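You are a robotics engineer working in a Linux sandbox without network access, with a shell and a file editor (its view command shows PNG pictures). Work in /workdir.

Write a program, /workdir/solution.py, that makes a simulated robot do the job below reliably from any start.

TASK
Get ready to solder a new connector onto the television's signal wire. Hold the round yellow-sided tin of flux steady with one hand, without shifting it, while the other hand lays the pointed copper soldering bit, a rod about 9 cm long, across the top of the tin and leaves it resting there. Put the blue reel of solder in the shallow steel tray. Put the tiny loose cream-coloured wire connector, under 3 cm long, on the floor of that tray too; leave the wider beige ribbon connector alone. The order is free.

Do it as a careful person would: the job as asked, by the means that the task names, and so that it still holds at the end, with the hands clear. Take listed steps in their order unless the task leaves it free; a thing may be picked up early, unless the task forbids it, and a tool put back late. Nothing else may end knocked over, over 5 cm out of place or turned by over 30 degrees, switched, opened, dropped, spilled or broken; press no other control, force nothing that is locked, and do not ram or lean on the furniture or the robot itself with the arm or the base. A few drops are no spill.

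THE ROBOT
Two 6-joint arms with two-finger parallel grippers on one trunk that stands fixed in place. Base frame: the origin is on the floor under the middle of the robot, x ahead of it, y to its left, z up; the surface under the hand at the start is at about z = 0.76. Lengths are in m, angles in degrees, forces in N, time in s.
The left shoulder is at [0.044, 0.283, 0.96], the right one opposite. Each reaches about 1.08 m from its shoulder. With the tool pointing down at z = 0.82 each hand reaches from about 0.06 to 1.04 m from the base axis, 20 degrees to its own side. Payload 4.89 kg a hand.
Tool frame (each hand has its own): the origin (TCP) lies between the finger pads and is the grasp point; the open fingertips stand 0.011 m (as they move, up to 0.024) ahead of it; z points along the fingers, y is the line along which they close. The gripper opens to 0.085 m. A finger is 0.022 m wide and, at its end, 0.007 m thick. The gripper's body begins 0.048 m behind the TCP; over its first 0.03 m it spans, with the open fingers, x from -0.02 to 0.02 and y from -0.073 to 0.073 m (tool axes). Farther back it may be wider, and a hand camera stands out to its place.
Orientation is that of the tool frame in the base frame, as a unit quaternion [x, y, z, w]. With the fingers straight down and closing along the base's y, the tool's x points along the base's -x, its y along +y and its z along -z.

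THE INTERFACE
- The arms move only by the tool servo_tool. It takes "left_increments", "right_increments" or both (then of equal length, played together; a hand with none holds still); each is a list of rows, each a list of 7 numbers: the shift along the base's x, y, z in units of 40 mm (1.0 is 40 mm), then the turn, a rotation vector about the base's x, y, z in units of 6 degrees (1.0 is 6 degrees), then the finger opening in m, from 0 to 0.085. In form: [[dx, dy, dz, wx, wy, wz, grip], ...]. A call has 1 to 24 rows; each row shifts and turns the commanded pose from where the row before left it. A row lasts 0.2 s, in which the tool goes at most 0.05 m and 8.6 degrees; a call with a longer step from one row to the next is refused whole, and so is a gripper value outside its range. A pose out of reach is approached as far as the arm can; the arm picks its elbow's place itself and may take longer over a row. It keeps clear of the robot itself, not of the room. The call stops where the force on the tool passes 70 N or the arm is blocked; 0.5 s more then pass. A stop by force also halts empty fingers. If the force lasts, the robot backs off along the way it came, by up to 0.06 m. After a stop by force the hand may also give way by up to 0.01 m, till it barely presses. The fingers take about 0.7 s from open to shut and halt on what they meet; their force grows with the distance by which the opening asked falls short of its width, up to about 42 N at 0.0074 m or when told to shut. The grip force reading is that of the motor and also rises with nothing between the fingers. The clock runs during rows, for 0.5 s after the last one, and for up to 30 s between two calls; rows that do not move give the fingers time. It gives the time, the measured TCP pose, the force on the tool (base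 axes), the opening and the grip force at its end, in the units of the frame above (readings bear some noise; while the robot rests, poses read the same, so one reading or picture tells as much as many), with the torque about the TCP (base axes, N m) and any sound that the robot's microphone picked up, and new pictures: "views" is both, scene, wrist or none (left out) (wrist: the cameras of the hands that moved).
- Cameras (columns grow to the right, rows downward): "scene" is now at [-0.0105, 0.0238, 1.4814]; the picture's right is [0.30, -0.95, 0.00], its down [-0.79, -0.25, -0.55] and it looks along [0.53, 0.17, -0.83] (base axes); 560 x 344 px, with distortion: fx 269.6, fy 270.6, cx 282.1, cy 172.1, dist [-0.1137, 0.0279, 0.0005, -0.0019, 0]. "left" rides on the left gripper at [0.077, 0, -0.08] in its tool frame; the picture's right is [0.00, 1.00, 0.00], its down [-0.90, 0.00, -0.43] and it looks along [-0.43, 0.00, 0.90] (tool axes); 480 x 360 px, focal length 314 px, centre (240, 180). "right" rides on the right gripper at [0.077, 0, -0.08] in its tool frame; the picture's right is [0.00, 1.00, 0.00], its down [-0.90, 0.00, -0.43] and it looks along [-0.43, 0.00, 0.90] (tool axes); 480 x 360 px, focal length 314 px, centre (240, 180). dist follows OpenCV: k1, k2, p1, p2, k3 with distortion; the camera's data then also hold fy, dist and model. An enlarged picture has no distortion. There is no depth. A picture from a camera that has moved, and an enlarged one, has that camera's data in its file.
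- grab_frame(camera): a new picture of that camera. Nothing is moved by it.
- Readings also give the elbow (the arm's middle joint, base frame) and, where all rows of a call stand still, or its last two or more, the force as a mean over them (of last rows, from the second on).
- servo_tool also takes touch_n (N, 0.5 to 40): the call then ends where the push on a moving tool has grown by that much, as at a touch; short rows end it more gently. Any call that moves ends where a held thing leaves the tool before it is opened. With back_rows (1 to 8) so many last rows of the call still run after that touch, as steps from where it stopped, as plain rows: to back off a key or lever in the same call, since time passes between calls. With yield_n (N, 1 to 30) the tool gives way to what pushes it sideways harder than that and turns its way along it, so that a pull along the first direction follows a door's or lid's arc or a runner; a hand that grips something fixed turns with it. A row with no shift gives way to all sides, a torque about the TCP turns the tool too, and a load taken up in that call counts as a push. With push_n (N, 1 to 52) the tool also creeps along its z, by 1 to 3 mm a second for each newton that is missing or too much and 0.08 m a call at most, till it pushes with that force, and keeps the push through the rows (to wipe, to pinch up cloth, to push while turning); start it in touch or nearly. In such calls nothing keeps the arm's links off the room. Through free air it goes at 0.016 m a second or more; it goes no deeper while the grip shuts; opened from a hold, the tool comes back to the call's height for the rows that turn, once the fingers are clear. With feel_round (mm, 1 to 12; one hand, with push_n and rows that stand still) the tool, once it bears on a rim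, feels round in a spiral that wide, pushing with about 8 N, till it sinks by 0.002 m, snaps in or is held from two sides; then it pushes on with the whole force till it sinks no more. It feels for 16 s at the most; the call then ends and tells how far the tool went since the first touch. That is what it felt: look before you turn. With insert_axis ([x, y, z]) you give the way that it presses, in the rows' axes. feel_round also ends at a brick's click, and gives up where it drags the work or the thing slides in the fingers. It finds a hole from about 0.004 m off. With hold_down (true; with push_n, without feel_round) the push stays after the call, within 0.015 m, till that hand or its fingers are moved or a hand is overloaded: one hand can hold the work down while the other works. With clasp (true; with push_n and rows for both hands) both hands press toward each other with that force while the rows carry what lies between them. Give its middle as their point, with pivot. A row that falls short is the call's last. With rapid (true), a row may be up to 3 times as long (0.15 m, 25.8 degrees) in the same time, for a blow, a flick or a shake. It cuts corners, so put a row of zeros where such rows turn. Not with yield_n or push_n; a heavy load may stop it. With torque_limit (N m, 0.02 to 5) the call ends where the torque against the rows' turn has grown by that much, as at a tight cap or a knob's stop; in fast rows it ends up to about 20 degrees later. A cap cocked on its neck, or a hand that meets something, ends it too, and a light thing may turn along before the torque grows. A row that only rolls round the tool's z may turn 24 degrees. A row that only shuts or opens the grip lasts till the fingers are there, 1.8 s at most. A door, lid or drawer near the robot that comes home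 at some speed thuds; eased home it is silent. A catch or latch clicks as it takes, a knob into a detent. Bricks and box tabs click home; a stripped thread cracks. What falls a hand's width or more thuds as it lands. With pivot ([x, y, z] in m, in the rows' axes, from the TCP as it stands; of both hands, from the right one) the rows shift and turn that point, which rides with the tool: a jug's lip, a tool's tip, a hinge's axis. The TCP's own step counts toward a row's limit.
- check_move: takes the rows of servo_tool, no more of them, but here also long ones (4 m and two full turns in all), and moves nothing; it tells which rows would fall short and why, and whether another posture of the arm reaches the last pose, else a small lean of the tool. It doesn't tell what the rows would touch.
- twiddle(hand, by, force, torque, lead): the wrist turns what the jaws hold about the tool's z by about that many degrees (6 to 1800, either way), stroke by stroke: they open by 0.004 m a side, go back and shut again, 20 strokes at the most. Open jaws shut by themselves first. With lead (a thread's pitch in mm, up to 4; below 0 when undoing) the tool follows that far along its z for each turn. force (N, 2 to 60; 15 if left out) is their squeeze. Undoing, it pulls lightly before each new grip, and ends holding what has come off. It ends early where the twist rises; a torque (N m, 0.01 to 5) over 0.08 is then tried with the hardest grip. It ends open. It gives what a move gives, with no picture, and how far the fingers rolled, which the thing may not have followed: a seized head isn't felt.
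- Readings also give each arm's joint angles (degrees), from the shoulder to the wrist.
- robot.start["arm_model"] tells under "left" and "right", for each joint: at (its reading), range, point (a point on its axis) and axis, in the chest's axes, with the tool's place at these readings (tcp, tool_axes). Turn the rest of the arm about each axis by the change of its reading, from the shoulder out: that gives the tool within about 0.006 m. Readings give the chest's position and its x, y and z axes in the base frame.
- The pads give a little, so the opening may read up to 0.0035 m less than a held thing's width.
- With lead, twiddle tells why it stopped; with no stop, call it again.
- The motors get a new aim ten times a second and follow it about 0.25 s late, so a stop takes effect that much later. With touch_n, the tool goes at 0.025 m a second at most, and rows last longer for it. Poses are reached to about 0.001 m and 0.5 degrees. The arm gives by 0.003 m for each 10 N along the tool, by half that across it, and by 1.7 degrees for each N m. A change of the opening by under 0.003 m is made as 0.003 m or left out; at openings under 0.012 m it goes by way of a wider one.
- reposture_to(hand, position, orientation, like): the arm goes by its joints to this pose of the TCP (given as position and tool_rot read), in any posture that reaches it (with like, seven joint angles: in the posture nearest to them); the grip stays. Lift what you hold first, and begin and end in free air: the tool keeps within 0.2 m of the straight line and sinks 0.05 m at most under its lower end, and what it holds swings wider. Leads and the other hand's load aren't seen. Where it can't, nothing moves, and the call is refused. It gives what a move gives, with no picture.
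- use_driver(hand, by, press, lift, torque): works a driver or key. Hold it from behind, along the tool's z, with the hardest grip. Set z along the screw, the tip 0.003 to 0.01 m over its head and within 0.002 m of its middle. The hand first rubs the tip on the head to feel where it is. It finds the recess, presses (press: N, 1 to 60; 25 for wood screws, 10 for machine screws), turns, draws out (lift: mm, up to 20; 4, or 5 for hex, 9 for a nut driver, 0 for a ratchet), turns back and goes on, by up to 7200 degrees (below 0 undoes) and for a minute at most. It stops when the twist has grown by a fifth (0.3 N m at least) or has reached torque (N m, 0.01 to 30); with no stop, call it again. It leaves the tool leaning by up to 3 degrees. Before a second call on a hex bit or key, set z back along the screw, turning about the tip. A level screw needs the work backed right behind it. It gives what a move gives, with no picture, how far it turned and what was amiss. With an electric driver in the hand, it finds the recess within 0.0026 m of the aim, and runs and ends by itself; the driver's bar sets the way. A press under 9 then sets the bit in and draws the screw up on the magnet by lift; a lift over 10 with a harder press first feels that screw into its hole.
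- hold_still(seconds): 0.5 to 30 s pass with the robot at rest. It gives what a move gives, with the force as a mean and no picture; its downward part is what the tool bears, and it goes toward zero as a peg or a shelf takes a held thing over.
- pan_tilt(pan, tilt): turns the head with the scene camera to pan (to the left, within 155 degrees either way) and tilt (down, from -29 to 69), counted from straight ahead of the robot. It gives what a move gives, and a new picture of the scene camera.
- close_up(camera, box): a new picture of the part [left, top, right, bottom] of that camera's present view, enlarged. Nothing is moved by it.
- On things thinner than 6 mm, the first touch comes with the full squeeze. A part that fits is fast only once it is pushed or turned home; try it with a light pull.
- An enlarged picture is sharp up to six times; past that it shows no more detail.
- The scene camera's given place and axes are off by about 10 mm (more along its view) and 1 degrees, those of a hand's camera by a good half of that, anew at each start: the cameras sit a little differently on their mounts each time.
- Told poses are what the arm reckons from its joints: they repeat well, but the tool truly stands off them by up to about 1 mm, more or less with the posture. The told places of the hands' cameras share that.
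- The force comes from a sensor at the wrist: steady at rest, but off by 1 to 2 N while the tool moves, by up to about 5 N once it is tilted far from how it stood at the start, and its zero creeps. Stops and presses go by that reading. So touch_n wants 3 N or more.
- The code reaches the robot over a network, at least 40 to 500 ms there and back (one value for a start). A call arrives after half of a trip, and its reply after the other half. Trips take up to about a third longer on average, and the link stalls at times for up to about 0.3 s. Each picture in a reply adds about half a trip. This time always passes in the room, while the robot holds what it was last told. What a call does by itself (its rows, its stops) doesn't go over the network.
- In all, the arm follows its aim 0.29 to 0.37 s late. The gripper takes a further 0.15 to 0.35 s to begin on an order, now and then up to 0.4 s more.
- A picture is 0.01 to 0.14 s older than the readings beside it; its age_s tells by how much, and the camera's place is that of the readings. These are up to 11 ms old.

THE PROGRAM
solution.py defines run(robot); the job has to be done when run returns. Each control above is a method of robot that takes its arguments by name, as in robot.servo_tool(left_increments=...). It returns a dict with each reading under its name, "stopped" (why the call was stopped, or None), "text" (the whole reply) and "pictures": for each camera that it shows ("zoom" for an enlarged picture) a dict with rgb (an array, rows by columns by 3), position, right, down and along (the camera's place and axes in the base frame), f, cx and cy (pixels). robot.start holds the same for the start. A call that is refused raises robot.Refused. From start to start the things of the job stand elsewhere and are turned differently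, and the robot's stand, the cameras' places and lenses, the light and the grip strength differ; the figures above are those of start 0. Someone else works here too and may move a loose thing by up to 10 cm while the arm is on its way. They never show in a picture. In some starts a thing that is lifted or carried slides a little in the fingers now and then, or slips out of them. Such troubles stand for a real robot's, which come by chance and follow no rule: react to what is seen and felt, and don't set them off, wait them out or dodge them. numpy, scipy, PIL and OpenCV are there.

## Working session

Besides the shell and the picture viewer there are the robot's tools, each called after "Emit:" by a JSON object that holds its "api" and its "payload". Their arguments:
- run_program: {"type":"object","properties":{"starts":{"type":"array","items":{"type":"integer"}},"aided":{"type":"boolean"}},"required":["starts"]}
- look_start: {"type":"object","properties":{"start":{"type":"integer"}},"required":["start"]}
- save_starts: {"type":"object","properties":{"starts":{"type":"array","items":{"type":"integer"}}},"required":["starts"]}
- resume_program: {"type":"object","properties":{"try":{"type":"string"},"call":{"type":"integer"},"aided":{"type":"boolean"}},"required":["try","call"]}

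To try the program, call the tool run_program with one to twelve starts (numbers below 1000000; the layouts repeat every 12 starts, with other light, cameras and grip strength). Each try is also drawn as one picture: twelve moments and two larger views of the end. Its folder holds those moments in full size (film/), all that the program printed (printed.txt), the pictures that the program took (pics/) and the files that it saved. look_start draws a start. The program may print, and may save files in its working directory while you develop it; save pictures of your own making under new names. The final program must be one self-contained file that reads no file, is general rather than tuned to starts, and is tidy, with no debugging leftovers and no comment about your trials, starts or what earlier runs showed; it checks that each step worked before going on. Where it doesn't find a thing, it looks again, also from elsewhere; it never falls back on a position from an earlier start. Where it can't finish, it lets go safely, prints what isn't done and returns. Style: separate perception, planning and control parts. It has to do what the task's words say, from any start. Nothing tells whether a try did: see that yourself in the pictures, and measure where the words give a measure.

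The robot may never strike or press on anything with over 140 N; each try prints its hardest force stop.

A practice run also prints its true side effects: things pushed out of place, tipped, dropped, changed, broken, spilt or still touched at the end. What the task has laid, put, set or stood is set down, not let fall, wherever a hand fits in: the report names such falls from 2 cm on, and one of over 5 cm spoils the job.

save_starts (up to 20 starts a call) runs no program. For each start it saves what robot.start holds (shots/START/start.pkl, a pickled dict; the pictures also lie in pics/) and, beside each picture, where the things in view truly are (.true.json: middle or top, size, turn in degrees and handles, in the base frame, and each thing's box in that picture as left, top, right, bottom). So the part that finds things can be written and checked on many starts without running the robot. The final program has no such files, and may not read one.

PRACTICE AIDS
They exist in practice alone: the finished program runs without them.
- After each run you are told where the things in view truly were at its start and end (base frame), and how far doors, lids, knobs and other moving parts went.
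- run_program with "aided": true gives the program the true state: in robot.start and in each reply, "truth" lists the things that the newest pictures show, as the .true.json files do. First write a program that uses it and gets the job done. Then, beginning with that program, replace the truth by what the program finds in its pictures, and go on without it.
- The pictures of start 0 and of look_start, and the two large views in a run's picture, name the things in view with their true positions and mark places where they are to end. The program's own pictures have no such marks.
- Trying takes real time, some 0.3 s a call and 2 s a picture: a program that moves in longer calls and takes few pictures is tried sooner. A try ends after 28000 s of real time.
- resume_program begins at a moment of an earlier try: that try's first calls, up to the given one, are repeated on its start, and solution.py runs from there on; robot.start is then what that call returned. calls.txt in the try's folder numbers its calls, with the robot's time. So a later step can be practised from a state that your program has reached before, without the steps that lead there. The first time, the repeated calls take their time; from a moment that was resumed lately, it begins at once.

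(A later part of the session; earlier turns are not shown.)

Emit:
{"api": "run_program", "payload": {"starts": [54,55,56,57,58,59,60,61,62,63,64,65], "aided": false}}

```text
start 54: the program ran to its end; ended at 195 s after 98 calls; force stops 0; side effects: none; picture: runs/033_start54/film.png
truly, at the start (base frame, m): flux tin middle [0.559, 0.038, 0.77], turned 67.0 degrees; copper soldering bit middle [0.46, 0.118, 0.765], turned -90.0 degrees; solder reel middle [0.72, -0.012, 0.773], turned -96.0 degrees; parts tray top [0.86, -0.22, 0.763], turned -95.0 degrees; cream wire connector middle [0.571, -0.041, 0.763], turned 150.0 degrees; anode lead middle [0.683, 0.27, 0.897]; neck board harness middle [0.566, 0.292, 0.874]; yoke harness middle [0.652, 0.317, 0.867]; opened television middle [0.644, 0.358, 0.926], turned -57.0 degrees; TV main board middle [0.647, 0.244, 0.807], turned -57.0 degrees; tester switch middle [0.687, -0.185, 0.795], turned to -10.0 degrees (shut -10.0, open 10.0); ribbon connector middle [0.591, 0.129, 0.769], turned -13.0 degrees; AV line tester middle [0.7, -0.22, 0.777], turned -86.0 degrees; pink high-voltage wire middle [0.597, 0.11, 0.766]; screw middle [0.589, -0.176, 0.762], turned 130.0 degrees; disc capacitor middle [0.562, -0.234, 0.762], turned -70.0 degrees
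truly, at the end (base frame, m): flux tin middle [0.559, 0.038, 0.77], turned 67.0 degrees; copper soldering bit middle [0.559, 0.04, 0.782], turned -90.0 degrees; solder reel middle [0.857, -0.222, 0.777], turned -93.0 degrees; parts tray top [0.86, -0.22, 0.763], turned -95.0 degrees; cream wire connector middle [0.846, -0.255, 0.767], turned 146.0 degrees; red slider middle [0.496, -0.245, 0.774], slid to -0.0 (shut 0.0, open 0.012); disc capacitor middle [0.562, -0.234, 0.762], turned -70.0 degrees; disc capacitor middle [0.545, -0.223, 0.762], turned -150.0 degrees; screw middle [0.556, -0.195, 0.762], turned 100.0 degrees; black jumper wire middle [0.542, -0.228, 0.761]; disc capacitor middle [0.529, -0.229, 0.762], turned 157.0 degrees; disc capacitor middle [0.528, -0.215, 0.762], turned 180.0 degrees; screw middle [0.52, -0.203, 0.762], turned 131.0 degrees; tester switch middle [0.687, -0.185, 0.795], turned to -10.0 degrees (shut -10.0, open 10.0); slide switch middle [0.498, -0.246, 0.765], turned -4.0 degrees; screw middle [0.589, -0.176, 0.762], turned 130.0 degrees
truly, parts that move: tester switch turns from -10 (shut) to 10 (open) degrees: -10 at the start, -10 to -10 on the way, -10 at the end; red slider slides from 0 (shut) to 12 (open) mm: -0 at the start, -0 to -0 on the way, -0 at the end; black test button slides from 0 (shut) to 1 (open) mm: -0 at the start, -0 to -0 on the way, -0 at the end; sprung battery contact slides from 0 (shut) to 4 (open) mm: -0 at the start, -0 to -0 on the way, -0 at the end; bench drawer slides from 0 (shut) to 330 (open) mm: 216 at the start, 216 to 216 on the way, 216 at the end
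Done.

start 55: the program ran to its end; ended at 191 s after 98 calls; force stops 0; side effects: none; picture: runs/033_start55/film.png
truly, at the start (base frame, m): flux tin middle [0.53, 0.11, 0.77], turned 53.0 degrees; copper soldering bit middle [0.51, 0.218, 0.765], turned -90.0 degrees; solder reel middle [0.757, 0.076, 0.773], turned 2.0 degrees; parts tray top [0.91, -0.12, 0.763], turned -95.0 degrees; cream wire connector middle [0.622, 0.093, 0.763], turned -173.0 degrees; red slider middle [0.546, -0.145, 0.774], slid to -0.0 (shut 0.0, open 0.012); near socket switch middle [0.481, -0.234, 0.798], turned to -10.0 degrees (shut -10.0, open 10.0); orange iron plug middle [0.466, -0.26, 0.808], turned -30.0 degrees; middle socket switch middle [0.517, -0.255, 0.798], turned to -10.0 degrees (shut -10.0, open 10.0); black plug adapter middle [0.499, -0.286, 0.812], turned -30.0 degrees; slide switch middle [0.548, -0.146, 0.765], turned -4.0 degrees; silver capacitor middle [0.511, -0.171, 0.767], turned -60.0 degrees; neck board harness middle [0.616, 0.392, 0.874]; soldering iron middle [0.55, -0.229, 0.773], turned -33.0 degrees; long screw middle [0.511, -0.152, 0.762], turned -61.0 degrees; screw middle [0.554, -0.177, 0.762], turned 150.0 degrees
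truly, at the end (base frame, m): flux tin middle [0.532, 0.11, 0.769], turned 53.0 degrees; copper soldering bit middle [0.531, 0.11, 0.782], turned -89.0 degrees; solder reel middle [0.907, -0.125, 0.777], turned -80.0 degrees; parts tray top [0.91, -0.12, 0.763], turned -95.0 degrees; cream wire connector middle [0.895, -0.15, 0.767], turned -110.0 degrees; black plug adapter middle [0.499, -0.286, 0.812], turned -30.0 degrees; orange iron plug middle [0.466, -0.26, 0.808], turned -30.0 degrees; middle socket switch middle [0.517, -0.255, 0.798], turned to -10.0 degrees (shut -10.0, open 10.0); far socket switch middle [0.555, -0.277, 0.798], turned to -10.0 degrees (shut -10.0, open 10.0); near socket switch middle [0.481, -0.234, 0.798], turned to -10.0 degrees (shut -10.0, open 10.0); soldering iron middle [0.55, -0.229, 0.773], turned -33.0 degrees; extension board middle [0.507, -0.272, 0.778], turned -30.0 degrees; heat sink middle [0.616, -0.226, 0.775], turned -40.0 degrees; red slider middle [0.546, -0.145, 0.774], slid to -0.0 (shut 0.0, open 0.012); screw middle [0.554, -0.177, 0.762], turned 150.0 degrees; silver capacitor middle [0.511, -0.171, 0.767], turned -60.0 degrees
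truly, parts that move: red slider slides from 0 (shut) to 12 (open) mm: -0 at the start, -0 to -0 on the way, -0 at the end; near socket switch turns from -10 (shut) to 10 (open) degrees: -10 at the start, -10 to -10 on the way, -10 at the end; middle socket switch turns from -10 (shut) to 10 (open) degrees: -10 at the start, -10 to -10 on the way, -10 at the end; far socket switch turns from -10 (shut) to 10 (open) degrees: -10 at the start, -10 to -10 on the way, -10 at the end; tester switch turns from -10 (shut) to 10 (open) degrees: -10 at the start, -10 to -10 on the way, -10 at the end; black test button slides from 0 (shut) to 1 (open) mm: -0 at the start, -0 to -0 on the way, -0 at the end; sprung battery contact slides from 0 (shut) to 4 (open) mm: -0 at the start, -0 to -0 on the way, -0 at the end; bench drawer slides from 0 (shut) to 330 (open) mm: 216 at the start, 216 to 216 on the way, 216 at the end
Done.

start 56: the program ran to its end; ended at 480 s after 244 calls; force stops 0; side effects: none; picture: runs/033_start56/film.png
truly, at the start (base frame, m): flux tin middle [0.529, 0.061, 0.77], turned -86.0 degrees; copper soldering bit middle [0.51, 0.168, 0.765], turned -90.0 degrees; solder reel middle [0.711, 0.029, 0.773], turned -130.0 degrees; parts tray top [0.91, -0.17, 0.763], turned -95.0 degrees; cream wire connector middle [0.607, 0.111, 0.763], turned -106.0 degrees; neck board harness middle [0.616, 0.342, 0.874]; yoke harness middle [0.702, 0.367, 0.867]; anode lead middle [0.733, 0.32, 0.897]; opened television middle [0.694, 0.408, 0.926], turned -57.0 degrees; TV main board middle [0.697, 0.294, 0.807], turned -57.0 degrees; red speaker wire middle [0.594, 0.487, 0.781]; orange iron plug middle [0.466, -0.31, 0.808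], turned -30.0 degrees; near socket switch middle [0.481, -0.284, 0.798], turned to -10.0 degrees (shut -10.0, open 10.0); red slider middle [0.546, -0.195, 0.774], slid to -0.0 (shut 0.0, open 0.012); black plug adapter middle [0.499, -0.336, 0.812], turned -30.0 degrees; middle socket switch middle [0.517, -0.305, 0.798], turned to -10.0 degrees (shut -10.0, open 10.0)
truly, at the end (base frame, m): flux tin middle [0.528, 0.061, 0.77], turned -85.0 degrees; copper soldering bit middle [0.53, 0.06, 0.782], turned -88.0 degrees; solder reel middle [0.908, -0.173, 0.777], turned -74.0 degrees; parts tray top [0.91, -0.17, 0.763], turned -95.0 degrees; cream wire connector middle [0.902, -0.201, 0.767], turned -95.0 degrees; black plug adapter middle [0.499, -0.336, 0.812], turned -30.0 degrees; middle socket switch middle [0.517, -0.305, 0.798], turned to -10.0 degrees (shut -10.0, open 10.0); orange iron plug middle [0.466, -0.31, 0.808], turned -30.0 degrees; near socket switch middle [0.481, -0.284, 0.798], turned to -10.0 degrees (shut -10.0, open 10.0); far socket switch middle [0.555, -0.327, 0.798], turned to -10.0 degrees (shut -10.0, open 10.0); red slider middle [0.546, -0.195, 0.774], slid to -0.0 (shut 0.0, open 0.012); soldering iron middle [0.55, -0.279, 0.773], turned -33.0 degrees; slide switch middle [0.548, -0.196, 0.765], turned -4.0 degrees; silver capacitor middle [0.511, -0.221, 0.767], turned -60.0 degrees; screw middle [0.554, -0.227, 0.762], turned 150.0 degrees; heat sink middle [0.616, -0.276, 0.775], turned -40.0 degrees
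truly, parts that move: near socket switch turns from -10 (shut) to 10 (open) degrees: -10 at the start, -10 to -10 on the way, -10 at the end; red slider slides from 0 (shut) to 12 (open) mm: -0 at the start, -0 to -0 on the way, -0 at the end; middle socket switch turns from -10 (shut) to 10 (open) degrees: -10 at the start, -10 to -10 on the way, -10 at the end; far socket switch turns from -10 (shut) to 10 (open) degrees: -10 at the start, -10 to -10 on the way, -10 at the end; number 3 key slides from 0 (shut) to 1 (open) mm: -0 at the start, -0 to -0 on the way, -0 at the end; black test button slides from 0 (shut) to 1 (open) mm: -0 at the start, -0 to -0 on the way, -0 at the end; sprung battery contact slides from 0 (shut) to 4 (open) mm: -0 at the start, -0 to -0 on the way, -0 at the end; tester switch turns from -10 (shut) to 10 (open) degrees: -10 at the start, -10 to -10 on the way, -10 at the end
Setback: the held thing slipped out of the fingers.
Setback: the held thing slipped out of the fingers.
Setback: the held thing slipped out of the fingers.
Done.

start 57: the program ran to its end; ended at 180 s after 98 calls; force stops 0; side effects: none; picture: runs/033_start57/film.png
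truly, at the start (base frame, m): flux tin middle [0.49, 0.062, 0.769], turned 160.0 degrees; copper soldering bit middle [0.46, 0.168, 0.765], turned -90.0 degrees; solder reel middle [0.671, 0.032, 0.773], turned -138.0 degrees; parts tray top [0.86, -0.17, 0.763], turned -95.0 degrees; neck board harness middle [0.566, 0.342, 0.874]; anode lead middle [0.683, 0.32, 0.897]; yoke harness middle [0.652, 0.367, 0.867]; TV main board middle [0.647, 0.294, 0.807], turned -57.0 degrees; ribbon connector middle [0.591, 0.179, 0.769], turned -13.0 degrees; pink high-voltage wire middle [0.597, 0.16, 0.766]; white signal wire middle [0.562, 0.089, 0.765]; iron rest middle [0.73, -0.285, 0.782], turned -2.0 degrees; heat sink middle [0.566, -0.276, 0.775], turned -40.0 degrees; tester switch middle [0.687, -0.135, 0.795], turned to -10.0 degrees (shut -10.0, open 10.0); red speaker wire middle [0.544, 0.487, 0.781]; AV line tester middle [0.7, -0.17, 0.777], turned -86.0 degrees
truly, at the end (base frame, m): flux tin middle [0.49, 0.063, 0.769], turned 159.0 degrees; copper soldering bit middle [0.491, 0.062, 0.781], turned -90.0 degrees; solder reel middle [0.859, -0.173, 0.777], turned -93.0 degrees; parts tray top [0.86, -0.17, 0.763], turned -95.0 degrees; cream wire connector middle [0.846, -0.199, 0.767], turned -110.0 degrees; far socket switch middle [0.505, -0.327, 0.798], turned to -10.0 degrees (shut -10.0, open 10.0); middle socket switch middle [0.467, -0.305, 0.798], turned to -10.0 degrees (shut -10.0, open 10.0); heat sink middle [0.566, -0.276, 0.775], turned -40.0 degrees; red slider middle [0.496, -0.195, 0.774], slid to -0.0 (shut 0.0, open 0.012); black plug adapter middle [0.449, -0.336, 0.812], turned -30.0 degrees; screw middle [0.535, -0.227, 0.762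], turned -140.0 degrees; disc capacitor middle [0.562, -0.184, 0.762], turned -70.0 degrees; disc capacitor middle [0.545, -0.173, 0.762], turned -150.0 degrees; slide switch middle [0.498, -0.196, 0.765], turned -4.0 degrees; black jumper wire middle [0.542, -0.178, 0.761]; disc capacitor middle [0.529, -0.179, 0.762], turned 157.0 degrees
truly, parts that move: tester switch turns from -10 (shut) to 10 (open) degrees: -10 at the start, -10 to -10 on the way, -10 at the end; red slider slides from 0 (shut) to 12 (open) mm: -0 at the start, -0 to -0 on the way, -0 at the end; black test button slides from 0 (shut) to 1 (open) mm: -0 at the start, -0 to -0 on the way, -0 at the end; sprung battery contact slides from 0 (shut) to 4 (open) mm: -0 at the start, -0 to -0 on the way, -0 at the end; bench drawer slides from 0 (shut) to 330 (open) mm: 216 at the start, 216 to 216 on the way, 216 at the end; far socket switch turns from -10 (shut) to 10 (open) degrees: -10 at the start, -10 to -10 on the way, -10 at the end; middle socket switch turns from -10 (shut) to 10 (open) degrees: -10 at the start, -10 to -10 on the way, -10 at the end
Done.

start 58: the program ran to its end; ended at 326 s after 145 calls; force stops 0; side effects: none; picture: runs/033_start58/film.png
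truly, at the start (base frame, m): flux tin middle [0.522, 0.129, 0.769], turned -22.0 degrees; copper soldering bit middle [0.46, 0.218, 0.765], turned -90.0 degrees; solder reel middle [0.664, 0.062, 0.773], turned -166.0 degrees; parts tray top [0.86, -0.12, 0.763], turned -95.0 degrees; neck board harness middle [0.566, 0.392, 0.874]; yoke harness middle [0.652, 0.417, 0.867]; anode lead middle [0.683, 0.37, 0.897]; TV main board middle [0.647, 0.344, 0.807], turned -57.0 degrees; opened television middle [0.644, 0.458, 0.926], turned -57.0 degrees; ribbon connector middle [0.591, 0.229, 0.769], turned -13.0 degrees; red speaker wire middle [0.544, 0.537, 0.781]; tester switch middle [0.687, -0.085, 0.795], turned to -10.0 degrees (shut -10.0, open 10.0); pink high-voltage wire middle [0.597, 0.21, 0.766]; AV line tester middle [0.7, -0.12, 0.777], turned -86.0 degrees; heat sink middle [0.566, -0.226, 0.775], turned -40.0 degrees; iron rest middle [0.73, -0.235, 0.782], turned -2.0 degrees
truly, at the end (base frame, m): flux tin middle [0.524, 0.127, 0.769], turned -23.0 degrees; copper soldering bit middle [0.522, 0.125, 0.782], turned -90.0 degrees; solder reel middle [0.862, -0.119, 0.777], turned 86.0 degrees; parts tray top [0.86, -0.12, 0.763], turned -95.0 degrees; cream wire connector middle [0.876, -0.096, 0.767], turned 70.0 degrees; far socket switch middle [0.505, -0.277, 0.798], turned to -10.0 degrees (shut -10.0, open 10.0); black plug adapter middle [0.449, -0.286, 0.812], turned -30.0 degrees; middle socket switch middle [0.467, -0.255, 0.798], turned to -10.0 degrees (shut -10.0, open 10.0); heat sink middle [0.566, -0.226, 0.775], turned -40.0 degrees; orange iron plug middle [0.416, -0.26, 0.808], turned -30.0 degrees; near socket switch middle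 [0.431, -0.234, 0.798], turned to -10.0 degrees (shut -10.0, open 10.0); screw middle [0.535, -0.177, 0.762], turned -140.0 degrees; soldering iron middle [0.5, -0.229, 0.773], turned -33.0 degrees; red slider middle [0.496, -0.145, 0.774], slid to -0.0 (shut 0.0, open 0.012); screw middle [0.504, -0.177, 0.762], turned 150.0 degrees; extension board middle [0.457, -0.272, 0.778], turned -30.0 degrees
truly, parts that move: tester switch turns from -10 (shut) to 10 (open) degrees: -10 at the start, -10 to -10 on the way, -10 at the end; red slider slides from 0 (shut) to 12 (open) mm: -0 at the start, -0 to -0 on the way, -0 at the end; bench drawer slides from 0 (shut) to 330 (open) mm: 216 at the start, 216 to 216 on the way, 216 at the end; black test button slides from 0 (shut) to 1 (open) mm: -0 at the start, -0 to -0 on the way, -0 at the end; sprung battery contact slides from 0 (shut) to 4 (open) mm: -0 at the start, -0 to -0 on the way, -0 at the end; far socket switch turns from -10 (shut) to 10 (open) degrees: -10 at the start, -10 to -10 on the way, -10 at the end; near socket switch turns from -10 (shut) to 10 (open) degrees: -10 at the start, -10 to -10 on the way, -10 at the end; middle socket switch turns from -10 (shut) to 10 (open) degrees: -10 at the start, -10 to -10 on the way, -10 at the end
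Setback: the held thing slipped out of the fingers.
Done.

start 59: the program ran to its end; ended at 181 s after 98 calls; force stops 0; side effects: none; picture: runs/033_start59/film.png
truly, at the start (base frame, m): flux tin middle [0.504, 0.058, 0.768], turned -90.0 degrees; copper soldering bit middle [0.46, 0.168, 0.765], turned -90.0 degrees; solder reel middle [0.691, 0.008, 0.773], turned 160.0 degrees; parts tray top [0.86, -0.17, 0.763], turned -95.0 degrees; cream wire connector middle [0.441, 0.061, 0.763], turned -100.0 degrees; neck board harness middle [0.566, 0.342, 0.874]; anode lead middle [0.683, 0.32, 0.897]; TV main board middle [0.647, 0.294, 0.807], turned -57.0 degrees; ribbon connector middle [0.591, 0.179, 0.769], turned -13.0 degrees; pink high-voltage wire middle [0.597, 0.16, 0.766]; red slider middle [0.496, -0.195, 0.774], slid to -0.0 (shut 0.0, open 0.012); white signal wire middle [0.562, 0.089, 0.765]; slide switch middle [0.498, -0.196, 0.765], turned -4.0 degrees; middle socket switch middle [0.467, -0.305, 0.798], turned to -10.0 degrees (shut -10.0, open 10.0); disc capacitor middle [0.529, -0.179, 0.762], turned 157.0 degrees; disc capacitor middle [0.528, -0.165, 0.762], turned 180.0 degrees
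truly, at the end (base frame, m): flux tin middle [0.503, 0.058, 0.768], turned -90.0 degrees; copper soldering bit middle [0.504, 0.058, 0.781], turned -89.0 degrees; solder reel middle [0.86, -0.169, 0.777], turned 82.0 degrees; parts tray top [0.86, -0.17, 0.763], turned -95.0 degrees; cream wire connector middle [0.874, -0.141, 0.767], turned -110.0 degrees; far socket switch middle [0.505, -0.327, 0.798], turned to -10.0 degrees (shut -10.0, open 10.0); heat sink middle [0.566, -0.276, 0.775], turned -40.0 degrees; red slider middle [0.496, -0.195, 0.774], slid to -0.0 (shut 0.0, open 0.012); middle socket switch middle [0.467, -0.305, 0.798], turned to -10.0 degrees (shut -10.0, open 10.0); black plug adapter middle [0.449, -0.336, 0.812], turned -30.0 degrees; screw middle [0.535, -0.227, 0.762], turned -140.0 degrees; disc capacitor middle [0.562, -0.184, 0.762], turned -70.0 degrees; disc capacitor middle [0.545, -0.173, 0.762], turned -150.0 degrees; black jumper wire middle [0.542, -0.178, 0.761]; disc capacitor middle [0.529, -0.179, 0.762], turned 157.0 degrees; slide switch middle [0.498, -0.196, 0.765], turned -4.0 degrees
truly, parts that move: red slider slides from 0 (shut) to 12 (open) mm: -0 at the start, -0 to -0 on the way, -0 at the end; middle socket switch turns from -10 (shut) to 10 (open) degrees: -10 at the start, -10 to -10 on the way, -10 at the end; far socket switch turns from -10 (shut) to 10 (open) degrees: -10 at the start, -10 to -10 on the way, -10 at the end; tester switch turns from -10 (shut) to 10 (open) degrees: -10 at the start, -10 to -10 on the way, -10 at the end; black test button slides from 0 (shut) to 1 (open) mm: -0 at the start, -0 to -0 on the way, -0 at the end; sprung battery contact slides from 0 (shut) to 4 (open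) mm: -0 at the start, -0 to -0 on the way, -0 at the end; bench drawer slides from 0 (shut) to 330 (open) mm: 216 at the start, 216 to 216 on the way, 216 at the end
Done.

start 60: the program ran to its end; ended at 177 s after 100 calls; force stops 0; side effects: none; picture: runs/033_start60/film.png
truly, at the start (base frame, m): flux tin middle [0.483, 0.061, 0.769], turned -108.0 degrees; copper soldering bit middle [0.46, 0.168, 0.765], turned -90.0 degrees; solder reel middle [0.69, 0.036, 0.773], turned 171.0 degrees; parts tray top [0.86, -0.17, 0.763], turned -95.0 degrees; cream wire connector middle [0.502, 0.12, 0.763], turned -180.0 degrees; anode lead middle [0.683, 0.32, 0.897]; yoke harness middle [0.652, 0.367, 0.867]; neck board harness middle [0.566, 0.342, 0.874]; opened television middle [0.644, 0.408, 0.926], turned -57.0 degrees; TV main board middle [0.647, 0.294, 0.807], turned -57.0 degrees; ribbon connector middle [0.591, 0.179, 0.769], turned -13.0 degrees; iron rest middle [0.73, -0.285, 0.782], turned -2.0 degrees; pink high-voltage wire middle [0.597, 0.16, 0.766]; AV line tester middle [0.7, -0.17, 0.777], turned -86.0 degrees; tester switch middle [0.687, -0.135, 0.795], turned to -10.0 degrees (shut -10.0, open 10.0); heat sink middle [0.566, -0.276, 0.775], turned -40.0 degrees
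truly, at the end (base frame, m): flux tin middle [0.482, 0.061, 0.769], turned -108.0 degrees; copper soldering bit middle [0.484, 0.062, 0.782], turned -91.0 degrees; solder reel middle [0.856, -0.168, 0.777], turned 86.0 degrees; parts tray top [0.86, -0.17, 0.763], turned -95.0 degrees; cream wire connector middle [0.872, -0.142, 0.767], turned -140.0 degrees; far socket switch middle [0.505, -0.327, 0.798], turned to -10.0 degrees (shut -10.0, open 10.0); heat sink middle [0.566, -0.276, 0.775], turned -40.0 degrees; middle socket switch middle [0.467, -0.305, 0.798], turned to -10.0 degrees (shut -10.0, open 10.0); red slider middle [0.496, -0.195, 0.774], slid to -0.0 (shut 0.0, open 0.012); black plug adapter middle [0.449, -0.336, 0.812], turned -30.0 degrees; screw middle [0.535, -0.227, 0.762], turned -140.0 degrees; disc capacitor middle [0.562, -0.184, 0.762], turned -70.0 degrees; disc capacitor middle [0.545, -0.173, 0.762], turned -150.0 degrees; black jumper wire middle [0.542, -0.178, 0.761]; slide switch middle [0.498, -0.196, 0.765], turned -4.0 degrees; disc capacitor middle [0.529, -0.179, 0.762], turned 157.0 degrees
truly, parts that move: tester switch turns from -10 (shut) to 10 (open) degrees: -10 at the start, -10 to -10 on the way, -10 at the end; red slider slides from 0 (shut) to 12 (open) mm: -0 at the start, -0 to -0 on the way, -0 at the end; black test button slides from 0 (shut) to 1 (open) mm: -0 at the start, -0 to -0 on the way, -0 at the end; sprung battery contact slides from 0 (shut) to 4 (open) mm: -0 at the start, -0 to -0 on the way, -0 at the end; bench drawer slides from 0 (shut) to 330 (open) mm: 216 at the start, 216 to 216 on the way, 216 at the end; far socket switch turns from -10 (shut) to 10 (open) degrees: -10 at the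 start, -10 to -10 on the way, -10 at the end; middle socket switch turns from -10 (shut) to 10 (open) degrees: -10 at the start, -10 to -10 on the way, -10 at the end
Done.

start 61: the program ran to its end; ended at 172 s after 98 calls; force stops 0; side effects: none; picture: runs/033_start61/film.png
truly, at the start (base frame, m): flux tin middle [0.487, 0.11, 0.769], turned -144.0 degrees; copper soldering bit middle [0.46, 0.218, 0.765], turned -90.0 degrees; solder reel middle [0.704, 0.063, 0.773], turned -100.0 degrees; parts tray top [0.86, -0.12, 0.763], turned -95.0 degrees; cream wire connector middle [0.416, 0.116, 0.763], turned 44.0 degrees; neck board harness middle [0.566, 0.392, 0.874]; anode lead middle [0.683, 0.37, 0.897]; yoke harness middle [0.652, 0.417, 0.867]; TV main board middle [0.647, 0.344, 0.807], turned -57.0 degrees; opened television middle [0.644, 0.458, 0.926], turned -57.0 degrees; red slider middle [0.496, -0.145, 0.774], slid to -0.0 (shut 0.0, open 0.012); ribbon connector middle [0.591, 0.229, 0.769], turned -13.0 degrees; middle socket switch middle [0.467, -0.255, 0.798], turned to -10.0 degrees (shut -10.0, open 10.0); slide switch middle [0.498, -0.146, 0.765], turned -4.0 degrees; disc capacitor middle [0.545, -0.123, 0.762], turned -150.0 degrees; disc capacitor middle [0.529, -0.129, 0.762], turned 157.0 degrees
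truly, at the end (base frame, m): flux tin middle [0.487, 0.11, 0.769], turned -144.0 degrees; copper soldering bit middle [0.489, 0.111, 0.782], turned -89.0 degrees; solder reel middle [0.858, -0.124, 0.777], turned -93.0 degrees; parts tray top [0.86, -0.12, 0.763], turned -95.0 degrees; cream wire connector middle [0.843, -0.149, 0.767], turned 55.0 degrees; far socket switch middle [0.505, -0.277, 0.798], turned to -10.0 degrees (shut -10.0, open 10.0); black plug adapter middle [0.449, -0.286, 0.812], turned -30.0 degrees; middle socket switch middle [0.467, -0.255, 0.798], turned to -10.0 degrees (shut -10.0, open 10.0); heat sink middle [0.566, -0.226, 0.775], turned -40.0 degrees; orange iron plug middle [0.416, -0.26, 0.808], turned -30.0 degrees; near socket switch middle [0.431, -0.234, 0.798], turned to -10.0 degrees (shut -10.0, open 10.0); soldering iron middle [0.5, -0.229, 0.773], turned -33.0 degrees; red slider middle [0.496, -0.145, 0.774], slid to -0.0 (shut 0.0, open 0.012); screw middle [0.504, -0.177, 0.762], turned 150.0 degrees; extension board middle [0.457, -0.272, 0.778], turned -30.0 degrees; disc capacitor middle [0.562, -0.134, 0.762], turned -70.0 degrees
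truly, parts that move: red slider slides from 0 (shut) to 12 (open) mm: -0 at the start, -0 to -0 on the way, -0 at the end; middle socket switch turns from -10 (shut) to 10 (open) degrees: -10 at the start, -10 to -10 on the way, -10 at the end; far socket switch turns from -10 (shut) to 10 (open) degrees: -10 at the start, -10 to -10 on the way, -10 at the end; near socket switch turns from -10 (shut) to 10 (open) degrees: -10 at the start, -10 to -10 on the way, -10 at the end; tester switch turns from -10 (shut) to 10 (open) degrees: -10 at the start, -10 to -10 on the way, -10 at the end; black test button slides from 0 (shut) to 1 (open) mm: -0 at the start, -0 to -0 on the way, -0 at the end; sprung battery contact slides from 0 (shut) to 4 (open) mm: -0 at the start, -0 to -0 on the way, -0 at the end; bench drawer slides from 0 (shut) to 330 (open) mm: 216 at the start, 216 to 216 on the way, 216 at the end
Done.

start 62: the program ran to its end; ended at 294 s after 148 calls; force stops 0; side effects: none; picture: runs/033_start62/film.png
truly, at the start (base frame, m): flux tin middle [0.481, 0.026, 0.77], turned -14.0 degrees; copper soldering bit middle [0.46, 0.118, 0.765], turned -90.0 degrees; solder reel middle [0.673, -0.029, 0.773], turned 104.0 degrees; parts tray top [0.86, -0.22, 0.763], turned -95.0 degrees; cream wire connector middle [0.596, -0.006, 0.763], turned 90.0 degrees; anode lead middle [0.683, 0.27, 0.897]; yoke harness middle [0.652, 0.317, 0.867]; opened television middle [0.644, 0.358, 0.926], turned -57.0 degrees; neck board harness middle [0.566, 0.292, 0.874]; TV main board middle [0.647, 0.244, 0.807], turned -57.0 degrees; iron rest middle [0.73, -0.335, 0.782], turned -2.0 degrees; far socket switch middle [0.505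, -0.377, 0.798], turned to -10.0 degrees (shut -10.0, open 10.0); heat sink middle [0.566, -0.326, 0.775], turned -40.0 degrees; black plug adapter middle [0.449, -0.386, 0.812], turned -30.0 degrees; ribbon connector middle [0.591, 0.129, 0.769], turned -13.0 degrees; AV line tester middle [0.7, -0.22, 0.777], turned -86.0 degrees
truly, at the end (base frame, m): flux tin middle [0.481, 0.026, 0.77], turned -14.0 degrees; copper soldering bit middle [0.478, 0.026, 0.783], turned -92.0 degrees; solder reel middle [0.859, -0.217, 0.777], turned 84.0 degrees; parts tray top [0.86, -0.22, 0.763], turned -95.0 degrees; cream wire connector middle [0.871, -0.192, 0.767], turned 70.0 degrees; red slider middle [0.496, -0.245, 0.774], slid to -0.0 (shut 0.0, open 0.012); disc capacitor middle [0.562, -0.234, 0.762], turned -70.0 degrees; disc capacitor middle [0.545, -0.223, 0.762], turned -150.0 degrees; screw middle [0.556, -0.195, 0.762], turned 100.0 degrees; black jumper wire middle [0.542, -0.228, 0.761]; disc capacitor middle [0.529, -0.229, 0.762], turned 157.0 degrees; disc capacitor middle [0.528, -0.215, 0.762], turned 180.0 degrees; tester switch middle [0.687, -0.185, 0.795], turned to -10.0 degrees (shut -10.0, open 10.0); screw middle [0.52, -0.203, 0.762], turned 131.0 degrees; screw middle [0.589, -0.176, 0.762], turned 130.0 degrees; slide switch middle [0.498, -0.246, 0.765], turned -4.0 degrees
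truly, parts that move: far socket switch turns from -10 (shut) to 10 (open) degrees: -10 at the start, -10 to -10 on the way, -10 at the end; tester switch turns from -10 (shut) to 10 (open) degrees: -10 at the start, -10 to -10 on the way, -10 at the end; middle socket switch turns from -10 (shut) to 10 (open) degrees: -10 at the start, -10 to -10 on the way, -10 at the end; red slider slides from 0 (shut) to 12 (open) mm: -0 at the start, -0 to -0 on the way, -0 at the end; black test button slides from 0 (shut) to 1 (open) mm: -0 at the start, -0 to -0 on the way, -0 at the end; sprung battery contact slides from 0 (shut) to 4 (open) mm: -0 at the start, -0 to -0 on the way, -0 at the end; bench drawer slides from 0 (shut) to 330 (open) mm: 216 at the start, 216 to 216 on the way, 216 at the end
Setback: the tray is not where it should be.
Done.

start 63: the program ran to its end; ended at 183 s after 98 calls; force stops 0; side effects: none; picture: runs/033_start63/film.png
truly, at the start (base frame, m): flux tin middle [0.483, 0.061, 0.769], turned 31.0 degrees; copper soldering bit middle [0.46, 0.168, 0.765], turned -90.0 degrees; solder reel middle [0.703, 0.029, 0.773], turned 90.0 degrees; parts tray top [0.86, -0.17, 0.763], turned -95.0 degrees; cream wire connector middle [0.413, 0.094, 0.763], turned -117.0 degrees; anode lead middle [0.683, 0.32, 0.897]; yoke harness middle [0.652, 0.367, 0.867]; neck board harness middle [0.566, 0.342, 0.874]; opened television middle [0.644, 0.408, 0.926], turned -57.0 degrees; tester switch middle [0.687, -0.135, 0.795], turned to -10.0 degrees (shut -10.0, open 10.0); disc capacitor middle [0.562, -0.184, 0.762], turned -70.0 degrees; screw middle [0.556, -0.145, 0.762], turned 100.0 degrees; disc capacitor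 middle [0.545, -0.173, 0.762], turned -150.0 degrees; screw middle [0.589, -0.126, 0.762], turned 130.0 degrees; black jumper wire middle [0.542, -0.178, 0.761]; red slider middle [0.496, -0.195, 0.774], slid to -0.0 (shut 0.0, open 0.012)
truly, at the end (base frame, m): flux tin middle [0.481, 0.06, 0.769], turned 30.0 degrees; copper soldering bit middle [0.483, 0.059, 0.782], turned -90.0 degrees; solder reel middle [0.858, -0.168, 0.777], turned 84.0 degrees; parts tray top [0.86, -0.17, 0.763], turned -95.0 degrees; cream wire connector middle [0.874, -0.142, 0.767], turned -125.0 degrees; far socket switch middle [0.505, -0.327, 0.798], turned to -10.0 degrees (shut -10.0, open 10.0); middle socket switch middle [0.467, -0.305, 0.798], turned to -10.0 degrees (shut -10.0, open 10.0); heat sink middle [0.566, -0.276, 0.775], turned -40.0 degrees; red slider middle [0.496, -0.195, 0.774], slid to -0.0 (shut 0.0, open 0.012); black plug adapter middle [0.449, -0.336, 0.812], turned -30.0 degrees; screw middle [0.535, -0.227, 0.762], turned -140.0 degrees; disc capacitor middle [0.562, -0.184, 0.762], turned -70.0 degrees; disc capacitor middle [0.545, -0.173, 0.762], turned -150.0 degrees; black jumper wire middle [0.542, -0.178, 0.761]; slide switch middle [0.498, -0.196, 0.765], turned -4.0 degrees; disc capacitor middle [0.529, -0.179, 0.762], turned 157.0 degrees
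truly, parts that move: tester switch turns from -10 (shut) to 10 (open) degrees: -10 at the start, -10 to -10 on the way, -10 at the end; red slider slides from 0 (shut) to 12 (open) mm: -0 at the start, -0 to -0 on the way, -0 at the end; far socket switch turns from -10 (shut) to 10 (open) degrees: -10 at the start, -10 to -10 on the way, -10 at the end; middle socket switch turns from -10 (shut) to 10 (open) degrees: -10 at the start, -10 to -10 on the way, -10 at the end; black test button slides from 0 (shut) to 1 (open) mm: -0 at the start, -0 to -0 on the way, -0 at the end; sprung battery contact slides from 0 (shut) to 4 (open) mm: -0 at the start, -0 to -0 on the way, -0 at the end; bench drawer slides from 0 (shut) to 330 (open) mm: 216 at the start, 216 to 216 on the way, 216 at the end; red power key slides from 0 (shut) to 1 (open) mm: -0 at the start, -0 to -0 on the way, -0 at the end
Done.

start 64: the program ran to its end; ended at 180 s after 98 calls; force stops 0; side effects: none; picture: runs/033_start64/film.png
truly, at the start (base frame, m): flux tin middle [0.504, 0.084, 0.769], turned 97.0 degrees; copper soldering bit middle [0.51, 0.168, 0.765], turned -90.0 degrees; solder reel middle [0.729, 0.024, 0.773], turned -154.0 degrees; parts tray top [0.91, -0.17, 0.763], turned -95.0 degrees; cream wire connector middle [0.579, 0.011, 0.763], turned -110.0 degrees; anode lead middle [0.733, 0.32, 0.897]; yoke harness middle [0.702, 0.367, 0.867]; neck board harness middle [0.616, 0.342, 0.874]; opened television middle [0.694, 0.408, 0.926], turned -57.0 degrees; TV main board middle [0.697, 0.294, 0.807], turned -57.0 degrees; black plug adapter middle [0.499, -0.336, 0.812], turned -30.0 degrees; orange iron plug middle [0.466, -0.31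, 0.808], turned -30.0 degrees; middle socket switch middle [0.517, -0.305, 0.798], turned to -10.0 degrees (shut -10.0, open 10.0); far socket switch middle [0.555, -0.327, 0.798], turned to -10.0 degrees (shut -10.0, open 10.0); near socket switch middle [0.481, -0.284, 0.798], turned to -10.0 degrees (shut -10.0, open 10.0); red slider middle [0.546, -0.195, 0.774], slid to -0.0 (shut 0.0, open 0.012)
truly, at the end (base frame, m): flux tin middle [0.506, 0.085, 0.769], turned 97.0 degrees; copper soldering bit middle [0.504, 0.085, 0.782], turned -90.0 degrees; solder reel middle [0.908, -0.167, 0.777], turned 85.0 degrees; parts tray top [0.91, -0.17, 0.763], turned -95.0 degrees; cream wire connector middle [0.923, -0.141, 0.767], turned -109.0 degrees; black plug adapter middle [0.499, -0.336, 0.812], turned -30.0 degrees; middle socket switch middle [0.517, -0.305, 0.798], turned to -10.0 degrees (shut -10.0, open 10.0); orange iron plug middle [0.466, -0.31, 0.808], turned -30.0 degrees; near socket switch middle [0.481, -0.284, 0.798], turned to -10.0 degrees (shut -10.0, open 10.0); far socket switch middle [0.555, -0.327, 0.798], turned to -10.0 degrees (shut -10.0, open 10.0); red slider middle [0.546, -0.195, 0.774], slid to -0.0 (shut 0.0, open 0.012); soldering iron middle [0.55, -0.279, 0.773], turned -33.0 degrees; slide switch middle [0.548, -0.196, 0.765], turned -4.0 degrees; silver capacitor middle [0.511, -0.221, 0.767], turned -60.0 degrees; screw middle [0.554, -0.227, 0.762], turned 150.0 degrees; heat sink middle [0.616, -0.276, 0.775], turned -40.0 degrees
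truly, parts that move: middle socket switch turns from -10 (shut) to 10 (open) degrees: -10 at the start, -10 to -10 on the way, -10 at the end; far socket switch turns from -10 (shut) to 10 (open) degrees: -10 at the start, -10 to -10 on the way, -10 at the end; near socket switch turns from -10 (shut) to 10 (open) degrees: -10 at the start, -10 to -10 on the way, -10 at the end; red slider slides from 0 (shut) to 12 (open) mm: -0 at the start, -0 to -0 on the way, -0 at the end; number 3 key slides from 0 (shut) to 1 (open) mm: -0 at the start, -0 to -0 on the way, -0 at the end; tester switch turns from -10 (shut) to 10 (open) degrees: -10 at the start, -10 to -10 on the way, -10 at the end; black test button slides from 0 (shut) to 1 (open) mm: -0 at the start, -0 to -0 on the way, -0 at the end; sprung battery contact slides from 0 (shut) to 4 (open) mm: -0 at the start, -0 to -0 on the way, -0 at the end
Done.

start 65: the program ran to its end; ended at 173 s after 97 calls; force stops 0; side effects: none; picture: runs/033_start65/film.png
truly, at the start (base frame, m): flux tin middle [0.534, 0.058, 0.769], turned -128.0 degrees; copper soldering bit middle [0.51, 0.168, 0.765], turned -90.0 degrees; solder reel middle [0.74, 0.034, 0.773], turned 176.0 degrees; parts tray top [0.91, -0.17, 0.763], turned -95.0 degrees; anode lead middle [0.733, 0.32, 0.897]; yoke harness middle [0.702, 0.367, 0.867]; neck board harness middle [0.616, 0.342, 0.874]; TV main board middle [0.697, 0.294, 0.807], turned -57.0 degrees; tester switch middle [0.737, -0.135, 0.795], turned to -10.0 degrees (shut -10.0, open 10.0); AV line tester middle [0.75, -0.17, 0.777], turned -86.0 degrees; heat sink middle [0.616, -0.276, 0.775], turned -40.0 degrees; iron rest middle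 [0.78, -0.285, 0.782], turned -2.0 degrees; opened television middle [0.694, 0.408, 0.926], turned -57.0 degrees; disc capacitor middle [0.612, -0.184, 0.762], turned -70.0 degrees; ribbon connector middle [0.641, 0.179, 0.769], turned -13.0 degrees; screw middle [0.639, -0.126, 0.762], turned 130.0 degrees
truly, at the end (base frame, m): flux tin middle [0.534, 0.058, 0.769], turned -128.0 degrees; copper soldering bit middle [0.536, 0.058, 0.782], turned -89.0 degrees; solder reel middle [0.911, -0.169, 0.777], turned 84.0 degrees; parts tray top [0.91, -0.17, 0.763], turned -95.0 degrees; cream wire connector middle [0.923, -0.143, 0.767], turned 41.0 degrees; black plug adapter middle [0.499, -0.336, 0.812], turned -30.0 degrees; middle socket switch middle [0.517, -0.305, 0.798], turned to -10.0 degrees (shut -10.0, open 10.0); orange iron plug middle [0.466, -0.31, 0.808], turned -30.0 degrees; near socket switch middle [0.481, -0.284, 0.798], turned to -10.0 degrees (shut -10.0, open 10.0); far socket switch middle [0.555, -0.327, 0.798], turned to -10.0 degrees (shut -10.0, open 10.0); red slider middle [0.546, -0.195, 0.774], slid to -0.0 (shut 0.0, open 0.012); soldering iron middle [0.55, -0.279, 0.773], turned -33.0 degrees; slide switch middle [0.548, -0.196, 0.765], turned -4.0 degrees; silver capacitor middle [0.511, -0.221, 0.767], turned -60.0 degrees; screw middle [0.554, -0.227, 0.762], turned 150.0 degrees; heat sink middle [0.616, -0.276, 0.775], turned -40.0 degrees
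truly, parts that move: tester switch turns from -10 (shut) to 10 (open) degrees: -10 at the start, -10 to -10 on the way, -10 at the end; red slider slides from 0 (shut) to 12 (open) mm: -0 at the start, -0 to -0 on the way, -0 at the end; number 3 key slides from 0 (shut) to 1 (open) mm: -0 at the start, -0 to -0 on the way, -0 at the end; black test button slides from 0 (shut) to 1 (open) mm: -0 at the start, -0 to -0 on the way, -0 at the end; sprung battery contact slides from 0 (shut) to 4 (open) mm: -0 at the start, -0 to -0 on the way, -0 at the end; bench drawer slides from 0 (shut) to 330 (open) mm: 216 at the start, 216 to 216 on the way, 216 at the end; middle socket switch turns from -10 (shut) to 10 (open) degrees: -10 at the start, -10 to -10 on the way, -10 at the end; near socket switch turns from -10 (shut) to 10 (open) degrees: -10 at the start, -10 to -10 on the way, -10 at the end
Done.
```

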